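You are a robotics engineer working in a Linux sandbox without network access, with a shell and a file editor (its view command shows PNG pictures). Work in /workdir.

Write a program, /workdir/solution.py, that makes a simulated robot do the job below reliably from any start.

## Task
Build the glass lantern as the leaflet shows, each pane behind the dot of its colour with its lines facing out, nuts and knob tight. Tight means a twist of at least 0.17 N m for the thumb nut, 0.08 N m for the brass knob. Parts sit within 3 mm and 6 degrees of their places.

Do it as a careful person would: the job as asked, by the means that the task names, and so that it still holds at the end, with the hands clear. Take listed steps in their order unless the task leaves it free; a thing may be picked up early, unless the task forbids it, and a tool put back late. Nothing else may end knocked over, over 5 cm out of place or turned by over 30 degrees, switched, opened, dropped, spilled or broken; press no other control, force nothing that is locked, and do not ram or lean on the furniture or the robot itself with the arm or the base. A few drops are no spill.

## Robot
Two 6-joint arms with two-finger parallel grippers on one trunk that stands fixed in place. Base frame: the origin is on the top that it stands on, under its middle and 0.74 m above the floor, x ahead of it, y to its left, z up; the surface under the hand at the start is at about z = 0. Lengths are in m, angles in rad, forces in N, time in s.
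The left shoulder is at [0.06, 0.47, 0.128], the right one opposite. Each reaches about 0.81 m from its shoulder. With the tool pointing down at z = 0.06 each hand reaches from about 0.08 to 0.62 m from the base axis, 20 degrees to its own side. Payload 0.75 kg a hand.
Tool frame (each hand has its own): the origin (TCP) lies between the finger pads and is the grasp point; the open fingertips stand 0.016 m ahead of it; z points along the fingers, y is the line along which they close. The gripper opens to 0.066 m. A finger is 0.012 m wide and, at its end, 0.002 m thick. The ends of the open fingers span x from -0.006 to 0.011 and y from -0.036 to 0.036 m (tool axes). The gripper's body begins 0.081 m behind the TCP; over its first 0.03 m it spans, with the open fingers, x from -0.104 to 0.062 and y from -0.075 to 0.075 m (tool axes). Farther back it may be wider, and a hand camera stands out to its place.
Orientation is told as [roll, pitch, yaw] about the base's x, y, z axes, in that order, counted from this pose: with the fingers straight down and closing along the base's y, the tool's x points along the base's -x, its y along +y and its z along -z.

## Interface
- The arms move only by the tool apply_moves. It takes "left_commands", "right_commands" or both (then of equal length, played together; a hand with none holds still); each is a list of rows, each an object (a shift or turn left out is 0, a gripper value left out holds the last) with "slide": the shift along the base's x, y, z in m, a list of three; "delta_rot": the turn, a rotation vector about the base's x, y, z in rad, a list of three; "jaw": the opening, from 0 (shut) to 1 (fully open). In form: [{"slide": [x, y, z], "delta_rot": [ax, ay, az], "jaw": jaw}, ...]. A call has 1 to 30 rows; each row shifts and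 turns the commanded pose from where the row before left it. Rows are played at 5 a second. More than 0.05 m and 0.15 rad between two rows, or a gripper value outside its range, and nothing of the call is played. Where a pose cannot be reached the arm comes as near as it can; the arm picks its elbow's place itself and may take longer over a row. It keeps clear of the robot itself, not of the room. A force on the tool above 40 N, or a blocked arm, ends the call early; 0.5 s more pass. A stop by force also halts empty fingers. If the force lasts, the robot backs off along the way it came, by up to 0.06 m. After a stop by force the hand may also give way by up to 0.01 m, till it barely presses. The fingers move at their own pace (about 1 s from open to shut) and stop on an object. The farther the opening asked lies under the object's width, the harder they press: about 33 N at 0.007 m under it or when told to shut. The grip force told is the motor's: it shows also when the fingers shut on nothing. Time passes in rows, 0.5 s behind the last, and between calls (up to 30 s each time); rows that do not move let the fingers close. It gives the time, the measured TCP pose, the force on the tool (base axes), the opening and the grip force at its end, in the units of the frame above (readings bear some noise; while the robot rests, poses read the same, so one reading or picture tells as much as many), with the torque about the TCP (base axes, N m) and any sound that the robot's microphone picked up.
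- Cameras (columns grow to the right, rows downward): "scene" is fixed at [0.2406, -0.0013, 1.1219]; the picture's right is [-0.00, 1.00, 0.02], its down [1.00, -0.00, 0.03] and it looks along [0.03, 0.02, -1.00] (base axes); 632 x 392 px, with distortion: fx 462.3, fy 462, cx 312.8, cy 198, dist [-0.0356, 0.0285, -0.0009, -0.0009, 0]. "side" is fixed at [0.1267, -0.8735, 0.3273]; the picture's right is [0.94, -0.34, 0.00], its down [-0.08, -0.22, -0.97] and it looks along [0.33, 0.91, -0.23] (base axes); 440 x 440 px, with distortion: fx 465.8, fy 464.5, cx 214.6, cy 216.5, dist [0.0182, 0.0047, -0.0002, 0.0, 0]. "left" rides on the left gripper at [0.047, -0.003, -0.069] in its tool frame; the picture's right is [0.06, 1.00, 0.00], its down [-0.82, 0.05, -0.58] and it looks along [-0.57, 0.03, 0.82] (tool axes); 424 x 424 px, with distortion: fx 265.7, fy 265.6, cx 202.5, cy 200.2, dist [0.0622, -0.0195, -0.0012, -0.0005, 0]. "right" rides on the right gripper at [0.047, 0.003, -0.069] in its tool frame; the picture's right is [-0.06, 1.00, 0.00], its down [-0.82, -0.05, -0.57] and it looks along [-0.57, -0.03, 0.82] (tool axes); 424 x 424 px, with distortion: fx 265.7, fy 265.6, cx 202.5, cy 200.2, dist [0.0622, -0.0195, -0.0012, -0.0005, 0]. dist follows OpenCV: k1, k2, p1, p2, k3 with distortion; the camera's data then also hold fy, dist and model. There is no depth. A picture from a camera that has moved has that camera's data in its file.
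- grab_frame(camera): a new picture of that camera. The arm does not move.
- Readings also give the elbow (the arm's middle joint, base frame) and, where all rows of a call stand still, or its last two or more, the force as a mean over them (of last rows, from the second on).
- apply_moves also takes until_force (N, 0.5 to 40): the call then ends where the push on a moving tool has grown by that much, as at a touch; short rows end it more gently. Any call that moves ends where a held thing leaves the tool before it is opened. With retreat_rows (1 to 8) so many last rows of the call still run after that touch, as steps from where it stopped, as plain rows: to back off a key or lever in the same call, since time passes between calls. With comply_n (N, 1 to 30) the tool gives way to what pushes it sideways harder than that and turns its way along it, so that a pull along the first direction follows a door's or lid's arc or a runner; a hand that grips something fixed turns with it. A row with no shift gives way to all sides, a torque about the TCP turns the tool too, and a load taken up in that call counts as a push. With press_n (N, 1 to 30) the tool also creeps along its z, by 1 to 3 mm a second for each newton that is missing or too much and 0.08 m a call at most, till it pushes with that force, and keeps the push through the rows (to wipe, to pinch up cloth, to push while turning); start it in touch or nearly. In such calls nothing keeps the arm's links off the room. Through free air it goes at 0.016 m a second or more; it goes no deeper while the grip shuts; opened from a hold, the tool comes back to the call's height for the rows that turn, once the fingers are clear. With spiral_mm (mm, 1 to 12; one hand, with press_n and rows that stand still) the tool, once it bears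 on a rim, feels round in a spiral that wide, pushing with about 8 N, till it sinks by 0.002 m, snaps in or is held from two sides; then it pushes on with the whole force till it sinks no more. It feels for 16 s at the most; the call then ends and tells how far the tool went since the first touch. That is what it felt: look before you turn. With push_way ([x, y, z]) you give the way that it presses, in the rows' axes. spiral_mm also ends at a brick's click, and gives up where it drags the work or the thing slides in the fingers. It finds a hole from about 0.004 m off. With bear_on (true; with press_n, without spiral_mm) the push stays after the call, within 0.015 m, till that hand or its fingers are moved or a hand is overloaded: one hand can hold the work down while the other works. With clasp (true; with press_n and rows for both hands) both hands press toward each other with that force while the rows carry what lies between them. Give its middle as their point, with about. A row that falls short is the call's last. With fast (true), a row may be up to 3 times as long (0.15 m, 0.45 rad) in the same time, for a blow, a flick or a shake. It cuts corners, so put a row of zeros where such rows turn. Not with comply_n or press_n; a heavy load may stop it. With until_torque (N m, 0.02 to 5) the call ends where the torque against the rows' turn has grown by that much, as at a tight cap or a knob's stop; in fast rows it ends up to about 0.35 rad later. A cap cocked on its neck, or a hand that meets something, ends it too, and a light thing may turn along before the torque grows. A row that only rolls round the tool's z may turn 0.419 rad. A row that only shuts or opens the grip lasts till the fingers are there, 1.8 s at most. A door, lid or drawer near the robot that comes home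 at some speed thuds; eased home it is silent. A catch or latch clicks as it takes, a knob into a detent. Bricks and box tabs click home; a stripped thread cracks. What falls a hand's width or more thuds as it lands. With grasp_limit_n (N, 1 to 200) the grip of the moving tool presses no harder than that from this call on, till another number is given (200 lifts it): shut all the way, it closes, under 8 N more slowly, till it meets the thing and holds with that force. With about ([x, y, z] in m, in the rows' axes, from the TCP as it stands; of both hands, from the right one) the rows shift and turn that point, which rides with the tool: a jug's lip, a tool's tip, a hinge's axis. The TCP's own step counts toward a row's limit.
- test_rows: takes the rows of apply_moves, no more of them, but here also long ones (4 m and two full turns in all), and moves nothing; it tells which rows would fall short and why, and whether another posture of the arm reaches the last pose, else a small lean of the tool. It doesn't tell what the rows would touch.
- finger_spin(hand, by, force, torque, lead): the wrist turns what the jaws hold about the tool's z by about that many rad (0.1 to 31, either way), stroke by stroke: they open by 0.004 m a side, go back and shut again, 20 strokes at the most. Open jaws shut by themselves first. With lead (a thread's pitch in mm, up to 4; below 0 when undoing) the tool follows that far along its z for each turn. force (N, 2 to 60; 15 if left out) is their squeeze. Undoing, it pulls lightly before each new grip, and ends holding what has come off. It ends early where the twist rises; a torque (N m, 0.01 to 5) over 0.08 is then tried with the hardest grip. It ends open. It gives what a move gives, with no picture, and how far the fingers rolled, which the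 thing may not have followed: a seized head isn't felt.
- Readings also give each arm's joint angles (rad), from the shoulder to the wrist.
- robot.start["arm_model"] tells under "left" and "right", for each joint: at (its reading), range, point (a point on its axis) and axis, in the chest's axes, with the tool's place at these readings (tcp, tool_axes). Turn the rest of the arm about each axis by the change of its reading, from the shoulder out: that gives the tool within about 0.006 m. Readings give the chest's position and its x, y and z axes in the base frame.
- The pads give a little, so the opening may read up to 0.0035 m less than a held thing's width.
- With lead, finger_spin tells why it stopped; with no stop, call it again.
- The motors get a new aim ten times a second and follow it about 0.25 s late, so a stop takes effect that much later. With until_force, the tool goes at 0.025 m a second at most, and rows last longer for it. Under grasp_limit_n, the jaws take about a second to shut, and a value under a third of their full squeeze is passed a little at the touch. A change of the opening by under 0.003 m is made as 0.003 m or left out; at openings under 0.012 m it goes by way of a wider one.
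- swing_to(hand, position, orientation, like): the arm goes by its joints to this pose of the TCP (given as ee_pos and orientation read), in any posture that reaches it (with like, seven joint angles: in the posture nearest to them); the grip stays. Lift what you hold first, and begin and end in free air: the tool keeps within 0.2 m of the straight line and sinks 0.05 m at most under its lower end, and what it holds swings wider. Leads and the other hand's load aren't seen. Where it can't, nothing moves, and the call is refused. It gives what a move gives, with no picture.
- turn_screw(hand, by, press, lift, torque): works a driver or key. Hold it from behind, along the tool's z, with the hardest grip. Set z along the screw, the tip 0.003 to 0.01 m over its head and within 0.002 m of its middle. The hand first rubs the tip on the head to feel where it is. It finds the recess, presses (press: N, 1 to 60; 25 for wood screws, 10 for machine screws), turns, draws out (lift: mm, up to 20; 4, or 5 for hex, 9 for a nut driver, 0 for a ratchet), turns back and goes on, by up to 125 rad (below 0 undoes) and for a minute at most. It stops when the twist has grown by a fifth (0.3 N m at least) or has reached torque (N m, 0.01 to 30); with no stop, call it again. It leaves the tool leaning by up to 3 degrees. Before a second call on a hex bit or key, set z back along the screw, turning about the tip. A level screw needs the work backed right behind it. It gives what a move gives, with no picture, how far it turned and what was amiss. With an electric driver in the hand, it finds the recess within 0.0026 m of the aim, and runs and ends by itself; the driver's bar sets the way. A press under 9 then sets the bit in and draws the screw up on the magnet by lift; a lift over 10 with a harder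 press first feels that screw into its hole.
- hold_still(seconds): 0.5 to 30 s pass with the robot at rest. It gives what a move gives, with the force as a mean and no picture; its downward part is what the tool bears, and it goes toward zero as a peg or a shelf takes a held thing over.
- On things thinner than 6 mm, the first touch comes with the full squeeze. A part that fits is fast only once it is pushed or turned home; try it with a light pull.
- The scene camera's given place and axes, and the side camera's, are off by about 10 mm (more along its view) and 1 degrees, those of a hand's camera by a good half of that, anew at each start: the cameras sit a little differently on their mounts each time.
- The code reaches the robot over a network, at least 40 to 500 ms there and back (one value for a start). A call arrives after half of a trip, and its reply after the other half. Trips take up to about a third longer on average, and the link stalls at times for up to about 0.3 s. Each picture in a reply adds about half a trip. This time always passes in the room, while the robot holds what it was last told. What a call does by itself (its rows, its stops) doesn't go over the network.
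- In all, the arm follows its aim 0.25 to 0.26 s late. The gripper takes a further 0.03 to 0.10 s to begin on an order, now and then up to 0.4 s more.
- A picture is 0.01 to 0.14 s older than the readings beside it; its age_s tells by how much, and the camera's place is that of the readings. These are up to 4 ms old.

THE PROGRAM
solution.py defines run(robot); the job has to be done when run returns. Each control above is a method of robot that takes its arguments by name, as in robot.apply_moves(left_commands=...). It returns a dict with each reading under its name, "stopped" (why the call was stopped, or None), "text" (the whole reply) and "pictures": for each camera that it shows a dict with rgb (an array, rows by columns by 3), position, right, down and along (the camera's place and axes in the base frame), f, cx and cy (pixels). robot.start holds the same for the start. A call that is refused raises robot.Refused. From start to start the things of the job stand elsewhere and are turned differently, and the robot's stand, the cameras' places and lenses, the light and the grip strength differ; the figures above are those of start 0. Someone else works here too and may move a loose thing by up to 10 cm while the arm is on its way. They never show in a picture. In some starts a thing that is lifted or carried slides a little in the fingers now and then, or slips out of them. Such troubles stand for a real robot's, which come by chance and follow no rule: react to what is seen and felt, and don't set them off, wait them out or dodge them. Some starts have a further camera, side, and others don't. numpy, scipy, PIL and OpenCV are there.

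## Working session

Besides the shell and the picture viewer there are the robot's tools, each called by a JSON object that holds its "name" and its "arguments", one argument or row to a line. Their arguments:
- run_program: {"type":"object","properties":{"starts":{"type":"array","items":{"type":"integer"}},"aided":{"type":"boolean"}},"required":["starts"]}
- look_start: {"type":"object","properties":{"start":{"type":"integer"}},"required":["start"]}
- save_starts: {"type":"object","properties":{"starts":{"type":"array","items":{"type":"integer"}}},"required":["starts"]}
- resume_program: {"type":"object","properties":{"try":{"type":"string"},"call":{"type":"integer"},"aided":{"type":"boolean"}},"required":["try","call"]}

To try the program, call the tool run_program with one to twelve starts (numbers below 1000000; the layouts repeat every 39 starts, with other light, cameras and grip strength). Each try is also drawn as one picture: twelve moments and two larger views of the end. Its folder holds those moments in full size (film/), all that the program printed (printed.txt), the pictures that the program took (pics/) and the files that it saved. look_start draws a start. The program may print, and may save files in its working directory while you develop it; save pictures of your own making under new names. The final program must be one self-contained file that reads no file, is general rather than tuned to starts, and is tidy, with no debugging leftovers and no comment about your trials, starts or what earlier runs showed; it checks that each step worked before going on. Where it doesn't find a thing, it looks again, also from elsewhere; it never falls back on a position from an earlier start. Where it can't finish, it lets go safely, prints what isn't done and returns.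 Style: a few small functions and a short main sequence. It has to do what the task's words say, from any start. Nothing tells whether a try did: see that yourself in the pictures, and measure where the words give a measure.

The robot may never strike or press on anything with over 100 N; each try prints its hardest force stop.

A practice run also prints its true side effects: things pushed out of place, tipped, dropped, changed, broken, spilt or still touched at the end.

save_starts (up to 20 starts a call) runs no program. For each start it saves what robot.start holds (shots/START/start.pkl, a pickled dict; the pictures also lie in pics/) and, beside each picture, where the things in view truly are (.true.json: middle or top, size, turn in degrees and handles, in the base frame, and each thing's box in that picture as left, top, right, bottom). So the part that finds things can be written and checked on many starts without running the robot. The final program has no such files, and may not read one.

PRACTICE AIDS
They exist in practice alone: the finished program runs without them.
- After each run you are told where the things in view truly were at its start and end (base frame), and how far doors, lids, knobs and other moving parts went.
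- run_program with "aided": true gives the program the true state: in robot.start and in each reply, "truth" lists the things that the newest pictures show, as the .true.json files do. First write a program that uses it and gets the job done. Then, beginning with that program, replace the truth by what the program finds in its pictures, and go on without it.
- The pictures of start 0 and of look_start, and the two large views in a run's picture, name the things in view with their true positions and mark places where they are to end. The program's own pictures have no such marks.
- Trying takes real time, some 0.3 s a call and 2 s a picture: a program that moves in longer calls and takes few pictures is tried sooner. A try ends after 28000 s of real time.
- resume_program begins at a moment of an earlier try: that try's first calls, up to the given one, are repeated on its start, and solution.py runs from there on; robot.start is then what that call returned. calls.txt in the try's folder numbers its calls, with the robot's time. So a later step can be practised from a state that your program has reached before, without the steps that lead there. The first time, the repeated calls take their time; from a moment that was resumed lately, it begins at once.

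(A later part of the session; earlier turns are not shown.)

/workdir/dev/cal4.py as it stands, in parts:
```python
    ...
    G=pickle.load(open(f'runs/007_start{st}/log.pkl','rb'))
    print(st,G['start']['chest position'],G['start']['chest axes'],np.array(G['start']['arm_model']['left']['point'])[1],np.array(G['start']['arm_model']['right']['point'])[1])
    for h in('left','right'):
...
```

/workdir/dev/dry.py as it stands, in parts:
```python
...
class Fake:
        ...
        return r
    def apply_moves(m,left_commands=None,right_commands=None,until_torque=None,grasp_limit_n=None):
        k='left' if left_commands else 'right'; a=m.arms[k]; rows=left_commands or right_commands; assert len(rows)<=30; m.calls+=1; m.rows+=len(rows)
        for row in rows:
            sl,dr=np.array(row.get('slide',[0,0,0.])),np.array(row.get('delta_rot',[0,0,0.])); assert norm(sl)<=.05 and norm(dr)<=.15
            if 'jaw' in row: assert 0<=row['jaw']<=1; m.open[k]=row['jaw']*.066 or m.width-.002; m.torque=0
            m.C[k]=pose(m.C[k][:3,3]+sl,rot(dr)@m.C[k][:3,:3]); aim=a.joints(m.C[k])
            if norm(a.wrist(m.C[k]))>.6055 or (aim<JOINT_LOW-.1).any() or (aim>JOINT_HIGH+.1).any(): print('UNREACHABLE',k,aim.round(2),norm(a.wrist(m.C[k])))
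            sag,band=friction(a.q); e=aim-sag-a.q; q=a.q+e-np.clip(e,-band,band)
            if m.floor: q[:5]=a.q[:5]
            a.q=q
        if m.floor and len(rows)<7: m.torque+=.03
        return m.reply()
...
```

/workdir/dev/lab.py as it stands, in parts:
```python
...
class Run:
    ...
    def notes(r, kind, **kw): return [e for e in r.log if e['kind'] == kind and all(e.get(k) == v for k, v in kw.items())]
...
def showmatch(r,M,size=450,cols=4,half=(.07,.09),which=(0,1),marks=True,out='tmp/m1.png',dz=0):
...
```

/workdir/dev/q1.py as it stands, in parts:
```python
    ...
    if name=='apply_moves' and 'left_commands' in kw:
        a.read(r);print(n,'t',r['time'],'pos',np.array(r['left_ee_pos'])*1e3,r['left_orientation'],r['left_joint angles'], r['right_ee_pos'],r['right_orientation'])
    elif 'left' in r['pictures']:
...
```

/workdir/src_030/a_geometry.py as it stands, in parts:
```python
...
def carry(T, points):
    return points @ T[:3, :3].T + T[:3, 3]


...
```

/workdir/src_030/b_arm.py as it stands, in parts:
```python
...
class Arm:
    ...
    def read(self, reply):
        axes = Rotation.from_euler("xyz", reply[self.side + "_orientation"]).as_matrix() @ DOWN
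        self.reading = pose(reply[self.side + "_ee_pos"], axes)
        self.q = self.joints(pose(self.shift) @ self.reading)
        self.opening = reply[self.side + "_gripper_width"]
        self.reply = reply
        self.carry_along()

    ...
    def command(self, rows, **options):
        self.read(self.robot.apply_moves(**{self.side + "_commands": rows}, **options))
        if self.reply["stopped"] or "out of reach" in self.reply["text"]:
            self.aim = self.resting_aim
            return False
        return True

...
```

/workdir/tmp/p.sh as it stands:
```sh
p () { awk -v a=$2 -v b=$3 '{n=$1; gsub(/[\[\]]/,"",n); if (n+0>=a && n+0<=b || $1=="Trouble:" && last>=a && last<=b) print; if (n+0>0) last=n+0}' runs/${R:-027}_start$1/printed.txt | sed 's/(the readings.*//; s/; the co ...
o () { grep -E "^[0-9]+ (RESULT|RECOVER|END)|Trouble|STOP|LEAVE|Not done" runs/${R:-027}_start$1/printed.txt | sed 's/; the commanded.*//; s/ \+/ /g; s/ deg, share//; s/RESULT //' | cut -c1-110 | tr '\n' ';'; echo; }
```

View /workdir/tmp/m1.png

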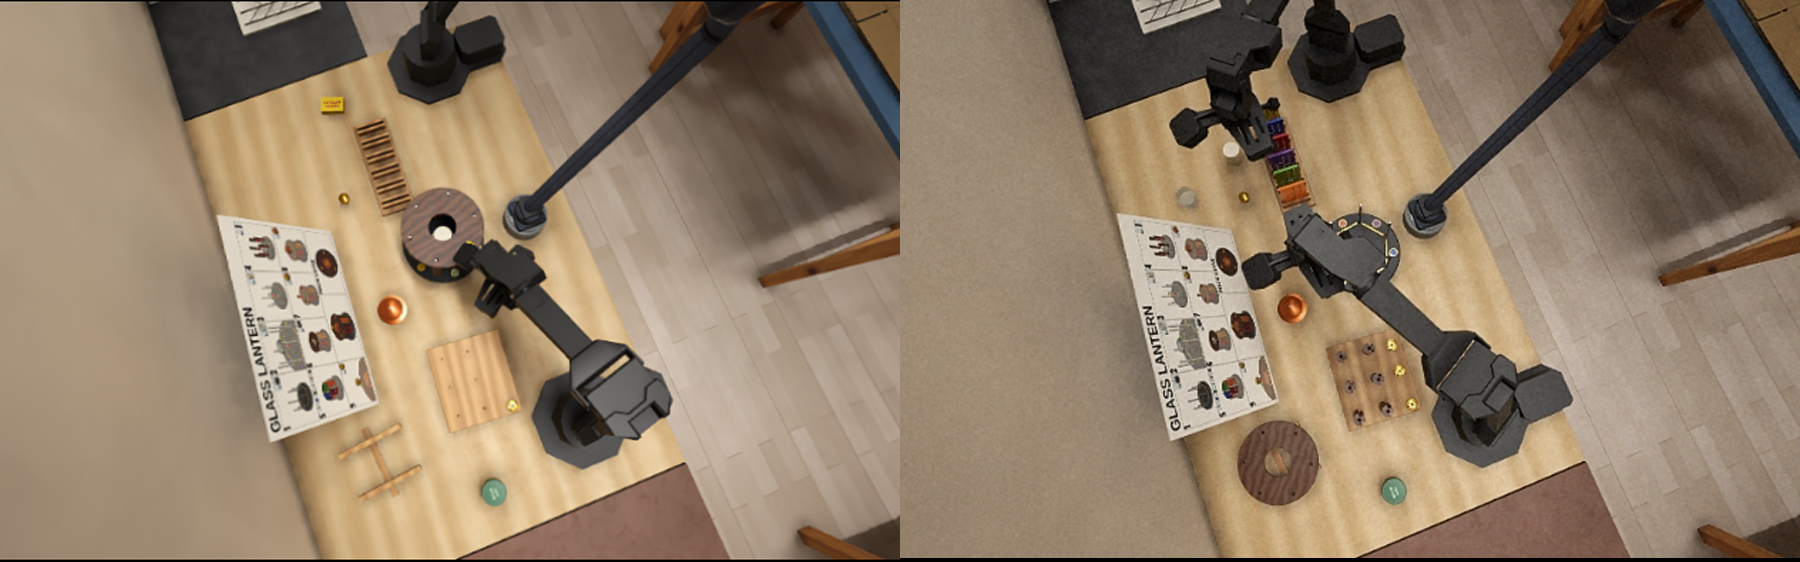

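```bash
cd /workdir && cat > tmp/a.py <<'E'
from dev.lab import *
import glob,os,collections
S=collections.defaultdict(list);L=collections.defaultdict(list)
for d in sorted(glob.glob('runs/0[23][09]_start*')):
    if not os.path.exists(d+'/log.pkl'): continue
    r=Run(d[5:]); M=r.notes('match')
    for i,m in enumerate(M):
        if m['tag']=='leave' and M[i-1]['tag']=='lower':
            def off(m):
                T=m['after'][m['index']][1]; return (inv(m['seat'])@T)[:3,3]*1e3
            n=0
            while M[i-1-n]['tag']=='lower': n+=1
            a,b=off(M[i-1]),off(m)
            S[m['what']].append((a[2],b[2],n,m['share'],d[5:],m['call'],norm(a[:2]),norm(b[:2])))
for k,v in S.items():
    print(k,len(v),'lower z pct',np.percentile([x[0] for x in v],[0,10,50,90,100]).round(1),'leave z',np.percentile([x[1] for x in v],[0,10,50,90,100]).round(1),'xy lower',np.percentile([x[6] for x in v],[50,90,100]).round(1),'xy leave',np.percentile([x[7] for x in v],[50,90,100]).round(1))
    for x in v:
        if x[0]>2.4 or x[2]>4: print('    ',x[4],x[5],np.round(x[:4],2))
print([(x[4][9:],round(x[6],1),round(x[7],1)) for x in S['candle']])
E
./py tmp/a.py
```

```text
cup 16 lower z pct [-0.7 -0.6 -0.5  0.7  1.2] leave z [-0.6 -0.6 -0.4  0.5  1. ] xy lower [0.8 1.4 1.4] xy leave [0.9 1.4 1.4]
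candle 16 lower z pct [-0.3 -0.3  0.   0.7  0.9] leave z [-0.1 -0.1  0.1  0.6  0.9] xy lower [1.1 1.5 2.3] xy leave [1.2 1.7 2.1]
post 94 lower z pct [-2.4 -0.9 -0.2  0.3  4.4] leave z [-1.2 -0.7 -0.3  0.1  0.7] xy lower [0.5 1.1 2.4] xy leave [0.5 0.9 1.5]
     030_start107 405 [ 4.42 -0.95  6.    0.57]
pane 87 lower z pct [-3.1 -0.4  1.4  2.4  2.8] leave z [-1.1 -0.5 -0.   1.   2.3] xy lower [ 1.1  2.5 12.5] xy leave [0.3 0.7 1. ]
     029_start92 591 [2.63 2.26 3.   0.83]
     029_start93 626 [2.53 0.68 3.   0.86]
     029_start93 741 [ 2.63 -0.22  3.    0.87]
     029_start96 757 [2.74 0.42 3.   0.61]
     029_start97 581 [2.38 0.27 6.   0.62]
     030_start104 698 [ 2.46 -0.52  3.    0.64]
     030_start104 870 [ 2.46 -0.37  3.    0.56]
     030_start111 870 [2.84 1.59 3.   0.76]
     030_start111 1041 [2.63 0.21 3.   0.7 ]
ring 14 lower z pct [-0.7 -0.4  0.1  0.9  1.9] leave z [-0.9 -0.8  0.   0.4  0.7] xy lower [0.6 1.  1.4] xy leave [0.4 0.7 1. ]
cap 9 lower z pct [-1.  -0.9 -0.8 -0.6 -0.6] leave z [-0.9 -0.8 -0.6 -0.4 -0.3] xy lower [0.7 1.3 1.4] xy leave [1.1 1.7 1.9]
[('86', np.float64(0.2), np.float64(0.2)), ('89', np.float64(0.9), np.float64(1.2)), ('90', np.float64(1.2), np.float64(1.2)), ('91', np.float64(1.6), np.float64(1.4)), ('92', np.float64(0.3), np.float64(1.2)), ('93', np.float64(1.0), np.float64(1.3)), ('96', np.float64(0.5), np.float64(1.1)), ('97', np.float64(1.4), np.float64(1.6)), ('101', np.float64(0.4), np.float64(0.5)), ('104', np.float64(1.3), np.float64(1.8)), ('107', np.float64(0.8), np.float64(1.6)), ('108', np.float64(1.3), np.float64(0.6)), ('109', np.float64(1.3), np.float64(1.1)), ('110', np.float64(1.2), np.float64(0.7)), ('111', np.float64(0.9), np.float64(1.0)), ('99', np.float64(2.3), np.float64(2.1))]
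```

```bash
cd /workdir && . tmp/p.sh; export R=030; W=150 p 107 893 912; echo ...; W=150 p 107 1194 1300; cat > tmp/a.py <<'E'
from dev.lab import *
r=Run('030_start107')
for n in list(range(899,906))+list(range(1198,1210))+list(range(1262,1273)):
    name,kw,q=r.replies[n]
    if name=='apply_moves':
        s='left' if 'left_commands' in kw else 'right'
        print(n,s,len(kw[s+'_commands']),np.round(q[s+'_ee_pos'],3),np.round(q[s+'_orientation'],2),np.round(q[s+'_joint angles'],2)[[0,1,3,4,5,6]], q[s+'_gripper_width'], q['text'][q['text'].find('chest axes')+70:][:260].replace('\n',' | '))
E
./py tmp/a.py
```

```text
 893 M line_up 0.77/83 L 0.81/840 off 1.7 -1.7 104.9 0 tilt 0.3 -0.2 | part 0.1 0.5 0.4
 896 M line_up 0.88/83 L 0.79/830 off 1.0 -0.7 105.1 0 tilt 0.8 0.5 | part 0.1 0.7 0.2
 896 LINED probe [ 1.4 -1.4] off [ 0.97 -0.73 3.67] turn 0 tilt [0.8 0.5] [-1.2 11.1 7.5]
 899 M lower 0.73/81 L 0.79/788 off 0.5 -1.8 102.8 0.3 tilt 2.9 1.3 | part -2.6 3.5 0.5
Trouble: the orange pane does not go in
899 RECOVER
903 ---- orange pane
Trouble: no free way for the right arm
904 RECOVER
 910 held/set_down pane 0.85 n[30] 1.6 0.1 -1.2 -0.2 -0.5 -0.1
...
 1195 M line_up 0.90/79 L 0.79/900 off 1.6 -0.8 104.9 0 tilt 0 0 | part 0 0.1 0
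 1195 LINED probe [ 1.4 -1.4] off [ 1.55 -0.8 3.51] turn 0 tilt [ 0. -0.] [ 1.8 18.2 10.9]
 1198 M lower 0.86/81 L 0.79/897 off 2.2 -1.7 104.0 -0.1 tilt 2.4 0.5 | part -1.1 1.7 0.2
Trouble: the orange pane does not go in
1198 RECOVER
1202 ---- orange pane
 1205 WATCH left d 0.226 dip 0.30 skew -1.00 along 0.16 lean 0.92 (5.4s)
 1207 M hover 0.86/83 L 0.84/920 off 2.1 -0.2 134.0 -0.3 tilt 0.7 0.3 | part -0.6 0.6 0
 1210 M line_up 0.87/82 L 0.81/903 off 0.4 -0.2 104.9 0.2 tilt 0.3 0.2 | part -0.5 0.3 0
 1210 LINED probe [0. 0.] off [ 0.41 -0.23 3.49] turn 0.2 tilt [0.3 0.2] [ 2. 20.1 7.4]
 1213 M lower 0.94/82 L 0.81/921 off 0.8 -1.2 104.3 0.3 tilt 2.3 1.0 | part -1.4 1.5 0.2
 1216 M line_up 0.88/82 L 0.82/910 off 0.6 0.1 105.1 0.2 tilt 0.1 0.6 | part -1.3 0.3 0.1
 1216 LINED probe [0. 0.] off [0.64 0.09 3.71] turn 0.2 tilt [0.1 0.6] [ 0.4 8.6 11. ]
 1219 M lower 0.91/90 L 0.81/900 off 0.8 0.7 103.8 0.2 tilt 2.1 2.0 | part -2.5 1.5 0.3
 1222 M line_up 0.87/98 L 0.81/912 off 1.0 1.5 104.8 -0.3 tilt 0 0.4 | part -1.0 -0.3 0
 1225 M line_up 0.92/97 L 0.81/919 off 1.4 0.6 106.8 0.3 tilt 0.7 0.3 | part -0.5 0.2 0
 1228 M line_up 0.89/98 L 0.82/918 off 0.6 0.8 105.0 -0.1 tilt -0.2 0 | part 0 -0.3 0
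 1228 LINED probe [0. 1.] off [0.62 0.77 3.56] turn -0.1 tilt [-0.2 -0. ] [0. 5.9 6.6]
 1231 M lower 0.91/96 L 0.81/894 off 1.0 -0.8 103.5 0.1 tilt 2.9 0.7 | part -1.7 3.2 0.5
 1234 M line_up 0.89/96 L 0.81/894 off 0.3 -0.1 104.8 -0.1 tilt 0.2 0.3 | part -0.7 0.4 0.1
 1237 M line_up 0.93/95 L 0.82/903 off 0.8 -0.6 107.5 0.1 tilt 0.3 0.4 | part -0.3 0.2 0
 1237 LINED probe [-0. -1.] off [ 0.82 -0.64 6.11] turn 0.1 tilt [0.3 0.4] [0.1 8.4 4.7]
 1240 M lower 0.70/95 L 0.82/872 off -1.0 -2.1 103.1 0.1 tilt 2.2 0.4 | part -1.3 2.5 1.2
 1243 M line_up 0.87/95 L 0.82/882 off 2.4 -0.7 103.8 -0.1 tilt 2.2 1.4 | part -2.1 2.2 -0.1
 1246 M line_up 0.91/95 L 0.82/862 off 1.7 0 104.6 0 tilt 0.6 0.3 | part -0.4 0.3 -0.2
 1249 M line_up 0.86/95 L 0.83/867 off 1.3 0.4 106.2 0.1 tilt -0.1 0.1 | part -0.1 0.2 0
 1249 LINED probe [1. 0.] off [1.31 0.4 4.76] turn 0.1 tilt [-0.1 0.1] [0.2 4.7 4.8]
 1252 M lower 0.84/96 L 0.81/844 off 1.1 -0.8 103.6 0.3 tilt 2.5 0.7 | part -2.2 3.1 0.8
 1255 M line_up 0.87/97 L 0.80/836 off 0.2 0.4 104.5 0.1 tilt 0.3 0.4 | part -0.6 0.4 -0.1
 1258 M line_up 0.86/98 L 0.83/835 off -1.4 0.8 104.8 0.2 tilt -0.2 0 | part -0.2 -0.1 0.1
 1261 M line_up 0.88/97 L 0.82/831 off -1.4 0 105.2 0.1 tilt -0.2 -0.1 | part 0 -0.1 0
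 1261 LINED probe [-1. 0.] off [-1.37 -0.05 3.8 ] turn 0.1 tilt [-0.2 -0.1] [-0.8 5.6 5.3]
 1264 M lower 0.59/106 L 0.83/790 off -3.1 -1.9 102.9 -0.1 tilt 1.6 -0.3 | part -1.5 2.9 1.2
 1267 M line_up 0.87/107 L 0.82/821 off 3.5 1.7 103.8 0 tilt 2.3 1.8 | part -1.7 2.0 -0.2
Trouble: the right arm does not get there
1268 RECOVER
Trouble: the right arm does not get there
1272 RECOVER
Trouble: the right arm does not get there
Trouble: the right arm does not get there
1280 RECOVER
Trouble: the right arm does not get there
1284 RECOVER
Trouble: the right arm does not get there
1288 RECOVER
Trouble: no free way for the right arm
1292 RECOVER
Trouble: no free way for the right arm
1295 RECOVER
Trouble: no free way for the right arm
1298 END 
900 left 2 [0.263 0.014 0.188] [ 0.01 -0.84 -2.02] [ 0.88  0.24  1.62  0.88  1.06 -1.5 ] 0.0655 
901 left 1 [0.263 0.014 0.188] [ 0.01 -0.84 -2.02] [ 0.88  0.24  1.61  0.88  1.06 -1.5 ] 0.0655 
902 right 2 [ 0.182 -0.074  0.199] [-0.16  0.87  2.12] [ 1.54  0.56  1.09 -0.68  2.09 -0.82] 0.005 
903 right 7 [ 0.181 -0.075  0.232] [-0.16  0.87  2.11] [ 1.54  0.56  0.99 -0.72  2.17 -0.89] 0.005 
904 left 23 [0.269 0.542 0.286] [-0.04 -0.1   0.03] [-0.4  -0.49  1.84  0.08  1.71 -0.36] 0.0655 
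905 left 2 [0.269 0.542 0.287] [-0.04 -0.1   0.04] [-0.4  -0.49  1.84  0.08  1.71 -0.35] 0.0655 
1199 left 2 [0.262 0.016 0.188] [ 0.01 -0.84 -2.02] [ 0.88  0.23  1.62  0.88  1.05 -1.5 ] 0.0655 
1200 left 1 [0.262 0.016 0.189] [ 0.01 -0.84 -2.02] [ 0.88  0.23  1.62  0.88  1.05 -1.5 ] 0.0655 
1201 right 2 [ 0.183 -0.073  0.207] [-0.14  0.58  2.15] [ 1.48  0.41  1.18 -0.48  1.9  -0.78] 0.0052 
1202 right 5 [ 0.182 -0.074  0.23 ] [-0.13  0.58  2.14] [ 1.48  0.41  1.1  -0.49  1.97 -0.82] 0.0052 
1203 left 23 [0.267 0.541 0.285] [-0.05 -0.1   0.03] [-0.4  -0.49  1.85  0.08  1.71 -0.37] 0.0655 
1204 right 5 [ 0.181 -0.072  0.237] [-0.12  0.62  2.15] [ 1.49  0.45  1.04 -0.52  2.04 -0.84] 0.0052 
1205 left 26 [ 0.286 -0.003  0.203] [ 0.02 -0.98 -2.28] [ 0.8   0.44  1.33  1.01  1.35 -1.69] 0.0655 
1208 right 10 [ 0.182 -0.072  0.208] [-0.12  0.63  2.16] [ 1.49  0.44  1.14 -0.51  1.95 -0.81] 0.0052 
1262 right 8 [ 0.182 -0.072  0.203] [-0.27  0.95  2.01] [ 1.56  0.6   1.06 -0.76  2.13 -0.79] 0.0052 
1265 right 7 [ 0.178 -0.068  0.203] [-0.24  0.97  2.04] [ 1.56  0.63  1.02 -0.77  2.17 -0.82] 0.0052 
1268 right 7 [ 0.178 -0.068  0.208] [-0.27  0.99  2.02] [ 1.57  0.64  1.01 -0.8   2.18 -0.83] 0.0052 
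1269 left 2 [ 0.286 -0.006  0.201] [ 0.02 -0.99 -2.27] [ 0.81  0.45  1.32  1.01  1.35 -1.68] 0.0655 
1270 left 1 [ 0.286 -0.006  0.201] [ 0.02 -0.99 -2.27] [ 0.81  0.45  1.32  1.01  1.35 -1.68] 0.0655 
1271 right 2 [ 0.178 -0.068  0.206] [-0.26  1.    2.02] [ 1.57  0.64  1.01 -0.8   2.19 -0.83] 0.0052 
1272 right 5 [ 0.178 -0.068  0.206] [-0.25  1.01  2.03] [ 1.57  0.64  1.   -0.8   2.19 -0.84] 0.0052 
```

```bash
cd /workdir && for d in runs/029_start* runs/030_start*; do echo -n "${d#runs/} "; awk '/----/{if(n)printf "%s:%d/%d ",name,p,l; name=substr($3,1,2) substr($4,1,1); if($3=="thumb")name="n"$5; n=1;p=0;l=0} /LINED/{p++} /M line_up/{l++} END{printf "%s:%d/%d\n",name,p,l}' $d/printed.txt; done
```

```text
029_start86 cu:1/2 ca:1/4 po1:1/3 po2:1/1 po3:1/2 po4:1/5 po5:1/2 po6:1/4 rep:1/4 orp:1/2 yep:1/9 grp:1/1 blp:1/1 pup:1/3 tor:1/6 n1:1/4 n1:0/0 n1:0/0
029_start89 cu:1/2 ca:1/2 po1:1/2 po2:1/6 po3:1/1 po4:1/2 po5:1/1 po6:1/2 blp:4/33 pup:1/2 rep:1/5 orp:1/2 yep:1/2 grp:1/1 tor:1/4 n1:1/1 n1:0/0 n2:1/4 n3:1/4 ca:1/3 kn:1/2
029_start90 cu:1/4 ca:1/1 po1:1/2 po2:1/2 po3:1/1 po4:1/2 po5:0/0 po5:1/2 po6:1/1 blp:1/3 pup:1/5 rep:1/5 orp:1/1 yep:1/5 grp:1/1 tor:1/2 n1:1/3 n2:2/5 n2:0/0 n3:1/2 n3:0/0 ca:1/1 kn:1/1
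029_start91 cu:1/2 ca:1/4 po1:1/2 po2:1/3 po3:1/2 po4:7/21 po5:2/8 po6:1/1 rep:1/2 orp:1/1 yep:1/5 grp:1/4 blp:1/3 pup:1/5 tor:2/6 n1:1/3 n1:0/0 n1:0/0 n1:0/0
029_start92 cu:1/5 ca:1/2 po1:1/2 po2:1/3 po3:1/1 po4:1/4 po5:1/2 po6:1/1 yep:1/3 grp:1/4 blp:1/1 pup:1/3 rep:1/2 orp:1/4 tor:1/4 n1:1/1 n2:1/2 n2:0/0 n2:0/0 n2:0/0 n3:1/2 n3:0/0 ca:1/1 kn:1/1
029_start93 cu:1/1 ca:1/5 po1:1/1 po2:1/2 po3:1/2 po4:1/4 po5:10/25 po6:1/1 yep:1/1 grp:1/1 blp:1/2 pup:1/4 rep:1/1 orp:1/2 tor:1/1 n1:1/2 n2:1/2 n2:0/0 n3:1/2 n3:0/0 n3:0/0
029_start96 cu:1/4 ca:1/6 po1:1/2 po2:1/2 po3:1/3 po4:1/4 po5:1/3 po6:1/1 yep:1/6 grp:1/14 blp:1/11 pup:1/8 rep:2/16 orp:1/1 tor:1/5 n1:0/0 n1:1/1 n1:0/0 n1:0/0
029_start97 cu:1/2 ca:0/0 ca:1/2 po1:1/4 po2:1/1 po3:1/2 po4:1/3 po5:1/5 po6:4/11 rep:1/8 orp:1/1 yep:1/2 grp:3/16 blp:1/3 pup:2/8 tor:1/4 n1:1/1 n2:0/0 n2:1/2 n2:0/0 n2:0/0 n3:1/2 ca:1/2 kn:1/1
030_start101 cu:1/1 ca:1/5 po1:1/3 po2:1/2 po3:1/1 po4:1/2 po5:1/2 po6:1/2 rep:1/2 orp:1/1 yep:1/2 grp:1/2 blp:1/1 pup:1/6 tor:1/1 n1:1/1 n2:1/2 n3:1/3 ca:1/2 kn:0/0 kn:1/3
030_start104 cu:1/4 ca:1/10 po1:1/4 po2:1/8 po3:3/27 po4:1/5 po5:0/0 po5:1/3 po6:4/5 blp:1/4 pup:1/4 rep:1/2 orp:1/3 yep:1/5 grp:1/1 tor:1/2 n1:1/3 n2:1/2 n3:1/1 ca:1/3 kn:1/3
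030_start107 cu:1/4 ca:1/4 po1:1/3 po2:1/1 po3:1/1 po4:1/7 po5:1/5 po6:1/3 blp:1/3 pup:1/2 rep:1/4 orp:18/75 orp:0/0 orp:18/70 orp:6/14
030_start108 cu:0/0 cu:1/10 ca:1/4 po1:1/1 po2:1/1 po3:1/1 po4:1/3 po5:1/4 po6:16/35 rep:1/17 orp:1/2 yep:1/2 grp:1/3 blp:1/6 pup:1/3 tor:2/5 n1:1/4 n2:1/2 n3:1/2 ca:1/3 kn:1/2
030_start109 cu:0/0 cu:1/4 ca:1/3 po1:1/1 po2:1/2 po3:1/1 po4:0/0 po4:0/0 po4:1/2 po5:0/0 po5:0/0 po5:0/0 po5:0/0 po5:0/0 po5:0/0
030_start110 cu:1/1 ca:1/1 po1:1/1 po2:1/4 po3:1/5 po4:1/4 po5:1/1 po6:1/1 yep:1/4 grp:1/3 blp:1/2 pup:1/2 rep:1/5 orp:1/2 tor:1/4 n1:1/2 n2:0/0
030_start111 cu:1/4 ca:1/2 po1:0/0 po1:1/2 po2:1/1 po3:1/7 po4:1/5 po5:0/0 po5:10/24 po6:1/1 yep:1/9 grp:1/7 blp:1/4 pup:1/4 rep:1/4 orp:1/3 tor:1/2 n1:1/2 n2:1/6 n3:1/6 ca:1/5 kn:1/2
030_start99 cu:1/3 ca:1/3 po1:1/1 po2:1/2 po3:1/3 po4:1/3 po5:3/7 po6:1/1 rep:1/2 orp:1/3 yep:1/6 grp:1/1 blp:1/1 pup:1/4 tor:1/1 n1:1/2 n2:1/1 n3:1/1 ca:1/2 kn:1/1
```

```bash
cd /workdir && f(){ awk -v s="$2" '/----/{on=index($0,s)>0} on && /WATCH|LINED|M lower|plan|grip|RESULT/' runs/$1/printed.txt | sed 's/ \+/ /g; s/ -0\.0\b/ 0/g; s/ 0\.0\b/ 0/g; s/ | base.*//' | cut -c1-120 | head -${3:-44}; }; f 030_start108 "post 6"; echo; f 030_start111 "post 5" 30
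```

```text
 566 plan post left cost 0.69 lean 0.46 q5 -2.18 -> -2.50 (0.0s)
 577 grip post opening 0.0224 off -0.6 0.6 1.0 
 580 WATCH right d 0.201 dip 0.31 skew -0.50 along -0.50 lean 0.77 (3.0s)
 591 LINED probe [0. 0.] off [0.17 0.16 7.03] turn -0.2 tilt [ 0.4 -0.3] [ 13.5 -25.9 10.1]
 594 M lower 0.77/130 L 0.79/716 off 0.2 -1.8 122.8 -0.2 tilt 0.2 -1.4 | part 1.0 1.1 -0.3
 603 LINED probe [0. 0.] off [-0.13 -0.22 3.1 ] turn -0.3 tilt [-0.4 -0.3] [ 14. -24.9 9.1]
 606 M lower 0.78/130 L 0.78/703 off 0.5 -1.3 122.9 -0.6 tilt -0.2 -0.8 | part 0 1.9 -0.2
 609 LINED probe [0. 1.] off [0.44 1.21 3.79] turn 0 tilt [ 0.1 -0.1] [ 14.4 -24.5 9. ]
 612 M lower 0.75/130 L 0.73/693 off 0.9 0.9 123.1 -0.2 tilt -0.1 -0.6 | part -0.1 1.1 -0.3
 615 LINED probe [-0. -1.] off [ 0.53 -0.89 3.18] turn 0.3 tilt [ 0.2 -0.2] [ 13. -24.9 9. ]
 618 M lower 0.79/131 L 0.77/690 off 0.3 -0.8 122.9 0.4 tilt -0.3 -0.7 | part -0.1 0.4 0
 621 LINED probe [1. 0.] off [1.48 0.07 3.73] turn -0.1 tilt [ 0.4 -0.2] [ 12.6 -24.1 8.2]
 624 M lower 0.78/130 L 0.78/678 off 1.6 0.2 123.0 -0.2 tilt 0 -0.6 | part -0.3 0.7 0
 627 LINED probe [-1. 0.] off [-1.03 -0.35 2.59] turn -0.4 tilt [ 0.5 -0.3] [ 10. -17.7 3.2]
 630 M lower 0.78/131 L 0.77/654 off -1.2 0 123.1 -0.4 tilt 0 -0.6 | part -0.1 0.4 0
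 633 LINED probe [0.7 0.7] off [0.75 1.35 7.6 ] turn 0.2 tilt [-0.1 -0. ] [ 9.6 -18.4 6.4]
 636 M lower 0.88/131 L 0.77/642 off 0.7 1.4 123.2 0.1 tilt -0.3 -0.5 | part -0.2 1.0 0
 648 LINED probe [-0.7 -0.7] off [-1.41 -0.61 3.1 ] turn -0.2 tilt [-0.1 -0.1] [ 12. -24.1 7.8]
 651 M lower 0.78/132 L 0.76/635 off -1.8 -0.6 123.0 0 tilt -0.3 -0.3 | part -0.4 1.1 -0.1
 657 LINED probe [-0.7 0.7] off [-0.51 0.32 4.65] turn 0.1 tilt [ 0.2 -0.2] [ 12.3 -23. 7.9]
 660 M lower 0.78/133 L 0.76/629 off -0.2 0.4 123.2 0 tilt 0 -0.4 | part -0.2 0.9 0
 669 LINED probe [ 0.7 -0.7] off [ 0.82 -1.64 3.39] turn 0 tilt [ 0.2 -0.1] [ 12.6 -22.4 7.3]
 672 M lower 0.78/133 L 0.76/639 off 0.4 -1.4 123.0 0.1 tilt -1.0 -0.6 | part -0.1 -0.6 0
 678 LINED probe [0. 2.] off [0.42 2.13 5.77] turn -0.2 tilt [-0.2 -0.3] [ 10.9 -21.2 7.5]
 681 M lower 0.79/133 L 0.75/629 off 1.8 1.5 123.1 -0.4 tilt 0.3 -0.4 | part -0.6 2.1 -0.1
 693 LINED probe [-0. -2.] off [ 0.62 -2.56 6.8 ] turn -0.1 tilt [0.3 0. ] [ 10.3 -18.1 7.1]
 696 M lower 0.79/135 L 0.76/628 off 0.3 -1.7 123.1 -0.1 tilt -0.1 -0.1 | part -0.2 0.5 -0.1
 699 LINED probe [2. 0.] off [2.1 0.41 4.36] turn -0.2 tilt [ 0.5 -0.4] [ 11.8 -20.1 6.9]
 702 M lower 0.84/181 L 0.75/630 off 1.9 1.6 123.3 -0.5 tilt -0.5 -0.8 | part -0.3 0 -0.1
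 705 LINED probe [-2. 0.] off [-2.44 0.03 5.87] turn -0.1 tilt [-0. 0.] [ 5.8 -9.2 6.3]
 708 M lower 0.74/163 L 0.76/612 off -2.8 4.0 124.0 -0.3 tilt -1.3 0.7 | part -2.0 -0.4 -0.2
 712 LINED probe [1.4 1.4] off [2.01 1.57 2.19] turn 0.1 tilt [ 0.2 -0.3] [ 11.5 -19.4 5.3]
 715 M lower 0.77/167 L 0.77/623 off 3.1 4.5 124.0 -0.1 tilt -0.7 0.5 | part -2.4 -0.1 0
 728 LINED probe [-1.4 -1.4] off [-1.12 -1.8 3.89] turn 0.1 tilt [-0.1 0.2] [ 9.8 -18.2 5.8]
 731 M lower 0.73/142 L 0.81/613 off -0.8 -3.5 109.3 0.5 tilt 0 -0.1 | part 0.5 0.3 0.3
 734 M lower 0.74/146 L 0.78/640 off -2.0 -1.2 87.9 -0.2 tilt 0.1 -0.5 | part 0.8 -0.4 -0.2
 737 M lower 0.85/138 L 0.80/519 off -0.2 -0.1 -0.1 0 tilt 0.4 0.3 | part -1.3 0.8 0.1
741 RESULT post 6 [ 0.4 0.2 -0.2] -0.3 deg, share 0.84

 619 plan post left cost 1.30 lean -0.35 q5 -0.85 -> 0.05 (0.1s)
 619 plan post left cost 1.12 lean 0.46 q5 1.50 -> 2.47 (0.1s)
 631 grip post opening 0.0216 off -0.6 0 1.2 
 634 WATCH right d 0.226 dip 0.29 skew -0.25 along -0.03 lean 0.77 (3.4s)
 645 LINED probe [0. 0.] off [ 0.01 -0.23 2.71] turn 0.1 tilt [0.3 0.2] [ -5.9 25.4 -10.1]
 648 M lower 0.80/117 L 0.72/711 off 0.1 -0.6 112.8 0.2 tilt -0.6 -0.2 | part 0 0.2 0.1
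 666 LINED probe [0. 0.] off [0.4 0.41 1.56] turn -0.5 tilt [0.2 0. ] [ 6.8 -29.2 10.2]
 669 M lower 0.78/118 L 0.71/725 off -0.2 0.9 112.7 -0.5 tilt -0.3 0.1 | part -0.6 0.4 0.1
 675 LINED probe [0. 1.] off [0.12 0.3 7.73] turn 0.3 tilt [-1. -0.5] [-2.1 10.5 -1.5]
 678 M lower 0.70/116 L 0.72/748 off 0.2 0.4 112.8 1.1 tilt -1.4 -0.2 | part -1.0 0.8 -0.1
 690 LINED probe [-0. -1.] off [-0.12 -1.2 3.13] turn 0.6 tilt [ 0.1 -0. ] [ 2.8 -14.9 7.3]
 693 M lower 0.82/115 L 0.70/758 off 0.1 -1.4 112.9 0.9 tilt -0.6 -0.1 | part -0.4 0.5 -0.2
 696 LINED probe [1. 0.] off [0.89 0.65 4.14] turn -0.1 tilt [ 0. -0.1] [ 7.2 -29.1 8.5]
 699 M lower 0.78/115 L 0.73/752 off 1.1 0.8 112.8 -0.6 tilt -0.4 0.1 | part -0.8 0.8 -0.2
 702 LINED probe [-1. 0.] off [-1.76 0.3 4.2 ] turn 0.3 tilt [0.3 0.1] [ 7.1 -29.6 9.6]
 705 M lower 0.81/115 L 0.72/767 off -0.7 0 112.8 0.5 tilt 0 0.3 | part -0.8 0.7 0.2
 708 LINED probe [0.7 0.7] off [0.68 1.17 3.61] turn 0.5 tilt [-0.3 -0.2] [ 7.8 -28.8 8.4]
 711 M lower 0.86/115 L 0.73/770 off 1.0 1.7 112.8 0.3 tilt -0.8 0.2 | part -1.0 0.8 0.3
 714 LINED probe [-0.7 -0.7] off [-0.99 -1.34 2.31] turn 0.1 tilt [0.4 0. ] [ 6.2 -28.5 9. ]
 717 M lower 0.83/115 L 0.73/778 off -1.2 -0.9 112.9 -0.3 tilt -0.4 0.1 | part -0.7 0.6 0.6
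 720 LINED probe [-0.7 0.7] off [-0.85 1.29 4.26] turn 0 tilt [-0.2 0.1] [ 5.8 -28.2 8.3]
 723 M lower 0.78/115 L 0.73/782 off -1.0 1.6 113.0 0.1 tilt -0.9 0.4 | part -1.0 0.7 -0.3
 726 LINED probe [ 0.7 -0.7] off [ 1.38 -1.06 7.44] turn 0 tilt [ 0.1 -0.1] [ 4.3 -25.8 8.4]
 729 M lower 0.73/115 L 0.74/747 off 1.8 -3.0 105.9 0.2 tilt 0.2 -0.5 | part 0 0.3 -0.2
 732 M lower 0.85/116 L 0.74/708 off 0.8 -2.0 89.5 -0.4 tilt -0.2 -0.4 | part 0.1 -0.4 1.0
 735 M lower 0.84/110 L 0.74/422 off -0.1 -0.3 0 -0.1 tilt 0.1 0.5 | part -1.3 -0.1 0.3
739 RESULT post 5 [ 0.3 -0.6 -0.6] 0.8 deg, share 0.74
```

```bash
cd /workdir && cat > tmp/a.py <<'E'
from dev.lab import *
out=[]
for d,calls in (('030_start108',(603,731)),('030_start111',(666,729)),('029_start93',None)):
    r=Run(d)
    if calls is None:
        M=[m for m in r.notes('match') if m['name']=='post 5' and m['tag']=='line_up'];M=[M[3],[m for m in r.notes('match') if m['name']=='post 5' and m['tag']=='lower'][-3]]
    else: M=[m for m in r.notes('match') if m['call'] in calls]
    showmatch(r,M,size=450,cols=4,half=(.05,.045),dz=.005,out='tmp/m2.png'); out.append(cv2.imread('tmp/m2.png'))
cv2.imwrite('tmp/m1.png',np.vstack(out))
E
./py tmp/a.py
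```

```text
(no output)
```

View /workdir/tmp/m1.png

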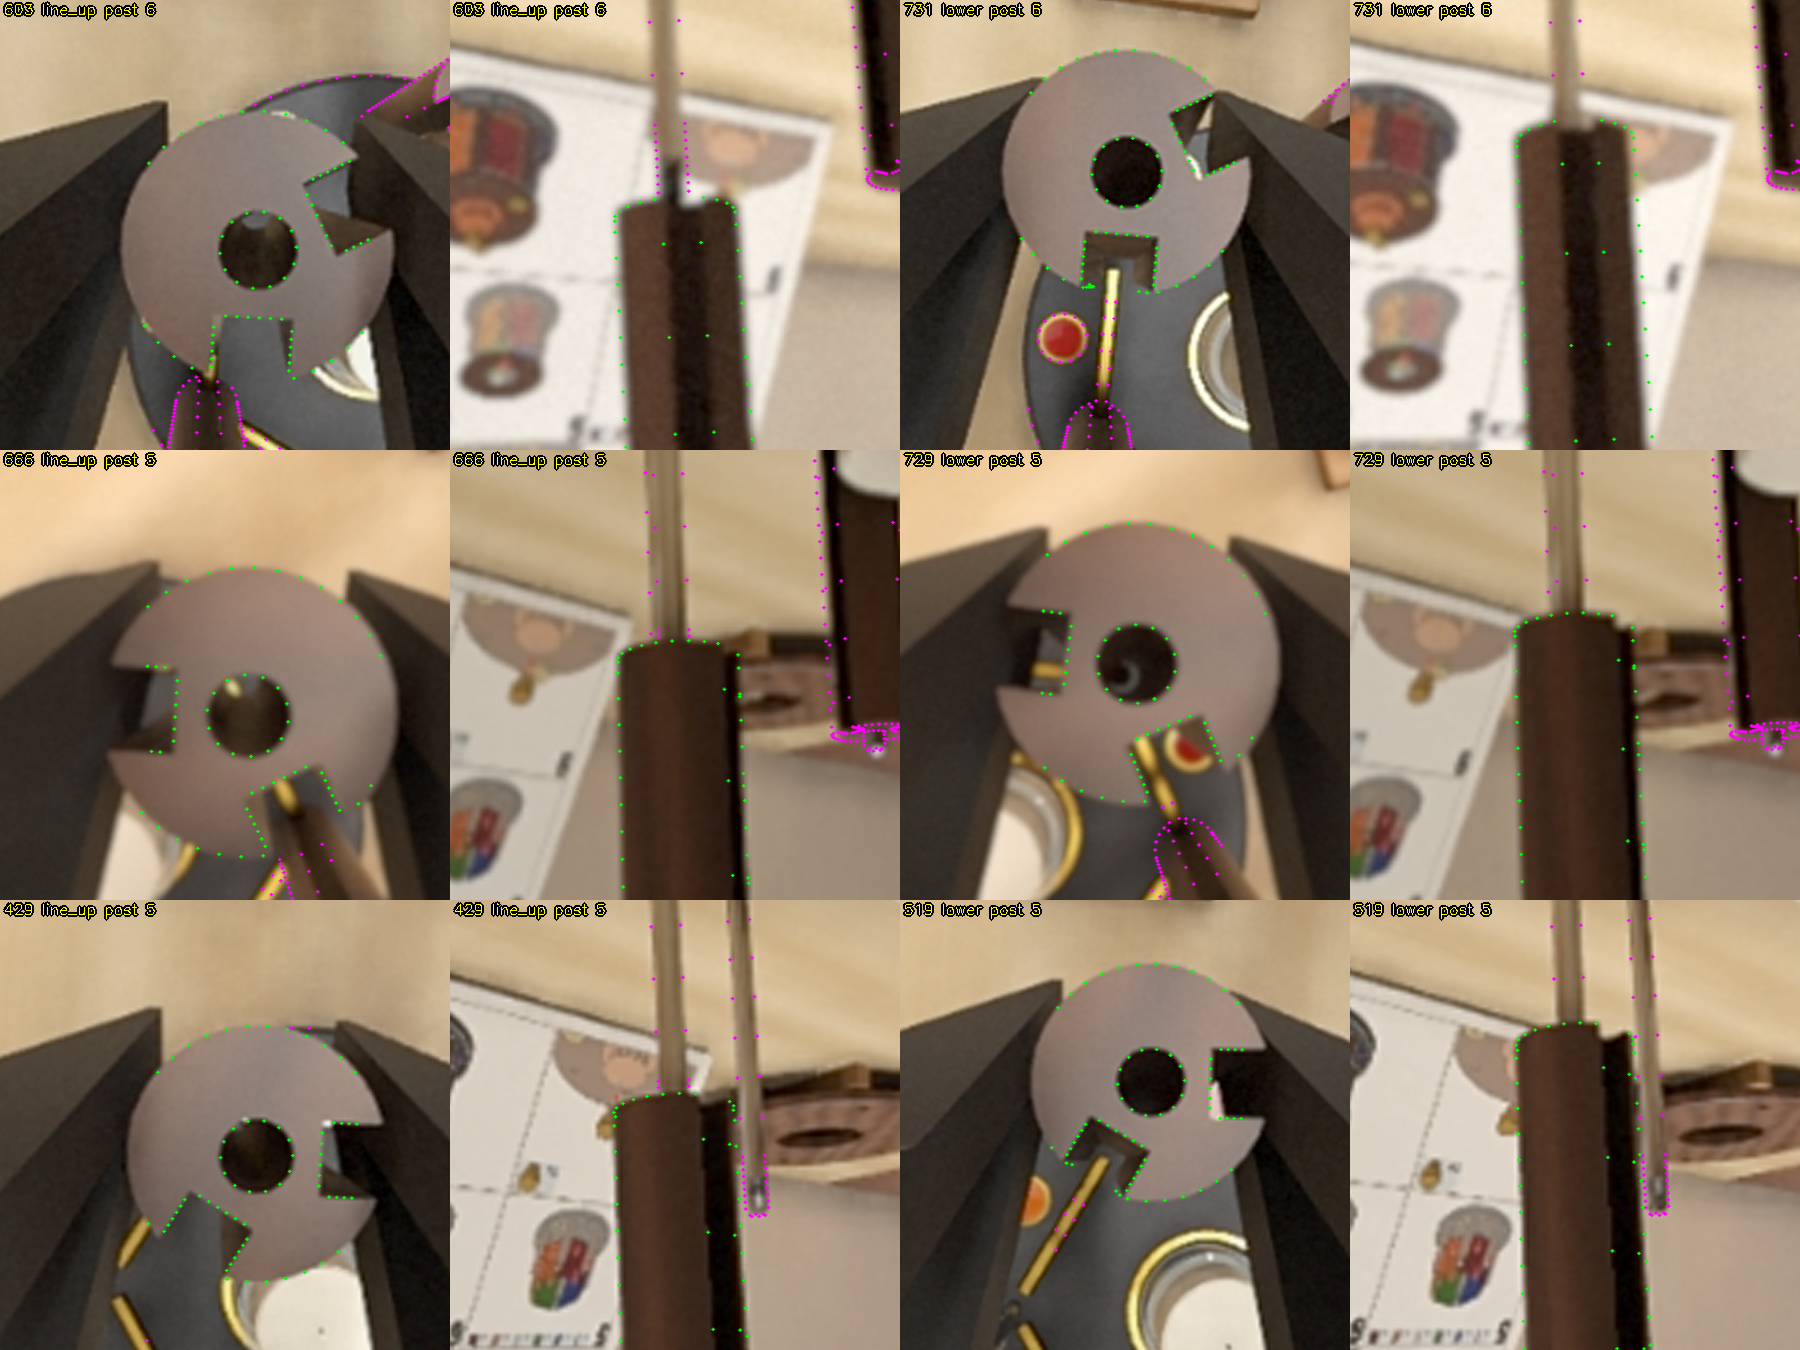

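```bash
cd /workdir && cat > tmp/a.py <<'E'
from dev.lab import *
import glob,os,collections
rows=[]
for d in sorted(glob.glob('runs/0[23][09]_start*')):
    if not os.path.exists(d+'/log.pkl'): continue
    r=Run(d[5:]); M=r.notes('match')
    for name in ['post %d'%k for k in range(1,7)]:
        A=[m for m in M if m['name']==name and m['tag']!='leave']
        if not A: continue
        def g(m,key='after'):
            G=inv(m['views'][0]['tcp'])@m[key][m['index']][1]; return G
        lean=np.arcsin(g(A[0])[0,2])
        low=[m for m in A if m['tag']=='lower']; ln=[m for m in A if m['tag']=='line_up']
        probes=sum(1 for a,b in zip(A,A[1:]) if a['tag']=='line_up' and b['tag']=='lower')
        side=lambda G:np.degrees(G[1,2])
        w=carry(inv(A[0]['views'][0]['tcp']),A[0]['poses'][1][:3,3])
        rows.append((round(lean,2),d[14:],name[-1],probes,side(g(A[0],'before')),side(g(A[0])),side(g(ln[-1])),side(g(low[-1])),np.sign(w[1])))
rows.sort()
for x in rows:
    if abs(x[0])>.3 or x[3]>1: print('%5.2f %4s %s probes %2d  side: grip %5.1f hover %5.1f last line %5.1f seated %5.1f  w%+d'%x)
R=np.array([x[4:8] for x in rows if abs(x[0])<=.3]);print(len(R),R.mean(0),R.std(0))
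E
./py tmp/a.py
```

```text
-0.36  110 5 probes  1  side: grip  -0.2 hover  -0.6 last line  -0.5 seated  -0.9  w-1
-0.35  107 6 probes  1  side: grip  -0.2 hover  -0.0 last line  -0.0 seated  -0.2  w-1
-0.00  104 3 probes  3  side: grip  -0.2 hover  -1.3 last line  -1.2 seated  -1.3  w-1
 0.33  101 1 probes  1  side: grip   0.2 hover   0.6 last line   0.5 seated   0.6  w+1
 0.34  110 4 probes  1  side: grip   0.1 hover  -0.2 last line  -0.6 seated   0.0  w+1
 0.36   90 5 probes  1  side: grip   0.0 hover  -0.6 last line  -0.6 seated  -0.4  w+1
 0.36   92 4 probes  1  side: grip  -0.1 hover   0.3 last line   0.1 seated   0.1  w-1
 0.36   93 6 probes  1  side: grip   0.3 hover   0.5 last line   0.5 seated   0.4  w+1
 0.36   96 4 probes  1  side: grip  -0.1 hover   0.0 last line   0.1 seated   0.2  w+1
 0.37  104 5 probes  1  side: grip   0.1 hover  -0.3 last line  -0.6 seated  -1.2  w+1
 0.37   90 6 probes  1  side: grip   0.3 hover   1.5 last line   1.4 seated   1.1  w-1
 0.40  109 4 probes  1  side: grip   0.0 hover  -0.1 last line   0.3 seated   0.4  w+1
 0.45  101 6 probes  1  side: grip  -0.1 hover  -0.6 last line  -0.4 seated   0.0  w+1
 0.47  101 5 probes  1  side: grip  -0.2 hover  -0.0 last line  -0.6 seated  -0.2  w+1
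 0.47  111 5 probes 10  side: grip  -0.0 hover  -0.1 last line   0.9 seated   0.5  w+1
 0.47   86 5 probes  1  side: grip  -0.0 hover  -1.8 last line  -0.7 seated  -0.6  w+1
 0.47   99 6 probes  1  side: grip   0.0 hover   0.4 last line   0.3 seated   0.2  w+1
 0.48  107 4 probes  1  side: grip   0.1 hover  -0.1 last line  -0.4 seated  -0.6  w+1
 0.48  107 5 probes  1  side: grip   0.2 hover   1.1 last line   1.7 seated   1.5  w+1
 0.48  108 5 probes  1  side: grip  -0.1 hover  -0.3 last line  -0.6 seated  -0.3  w+1
 0.48  108 6 probes 16  side: grip   0.3 hover   0.4 last line   1.4 seated   1.4  w+1
 0.48  111 4 probes  1  side: grip   0.0 hover  -0.3 last line  -0.0 seated  -0.6  w+1
 0.48  111 6 probes  1  side: grip   0.0 hover   0.3 last line   0.6 seated   0.4  w+1
 0.48   86 6 probes  1  side: grip   0.1 hover  -0.0 last line  -0.1 seated   0.1  w+1
 0.48   89 5 probes  1  side: grip  -0.1 hover  -0.0 last line   0.0 seated  -0.6  w+1
 0.48   89 6 probes  1  side: grip  -0.2 hover  -0.1 last line   0.0 seated   0.8  w+1
 0.48   91 5 probes  2  side: grip   0.2 hover   0.9 last line   1.9 seated   2.5  w-1
 0.48   92 6 probes  1  side: grip   0.1 hover   0.6 last line   0.9 seated   0.9  w+1
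 0.48   93 4 probes  1  side: grip   0.0 hover   0.4 last line   1.2 seated   1.1  w+1
 0.48   93 5 probes 10  side: grip  -0.4 hover   0.3 last line   0.3 seated   0.0  w+1
 0.48   99 5 probes  3  side: grip  -0.2 hover   0.8 last line   0.1 seated  -0.2  w+1
 0.49  104 6 probes  4  side: grip   0.1 hover  -0.0 last line  -1.2 seated  -1.8  w+1
 0.49   92 5 probes  1  side: grip   0.1 hover   0.1 last line  -0.1 seated   0.2  w+1
 0.49   97 5 probes  1  side: grip  -0.2 hover   0.1 last line  -0.5 seated  -0.8  w+1
 0.50   91 4 probes  7  side: grip  -0.2 hover   0.1 last line   0.1 seated   0.7  w-1
 0.50   97 6 probes  4  side: grip   0.1 hover   0.1 last line   1.1 seated   1.1  w-1
59 [-0.0417 -0.1513 -0.1412 -0.3053] [0.1514 0.4791 0.5019 0.5764]
```

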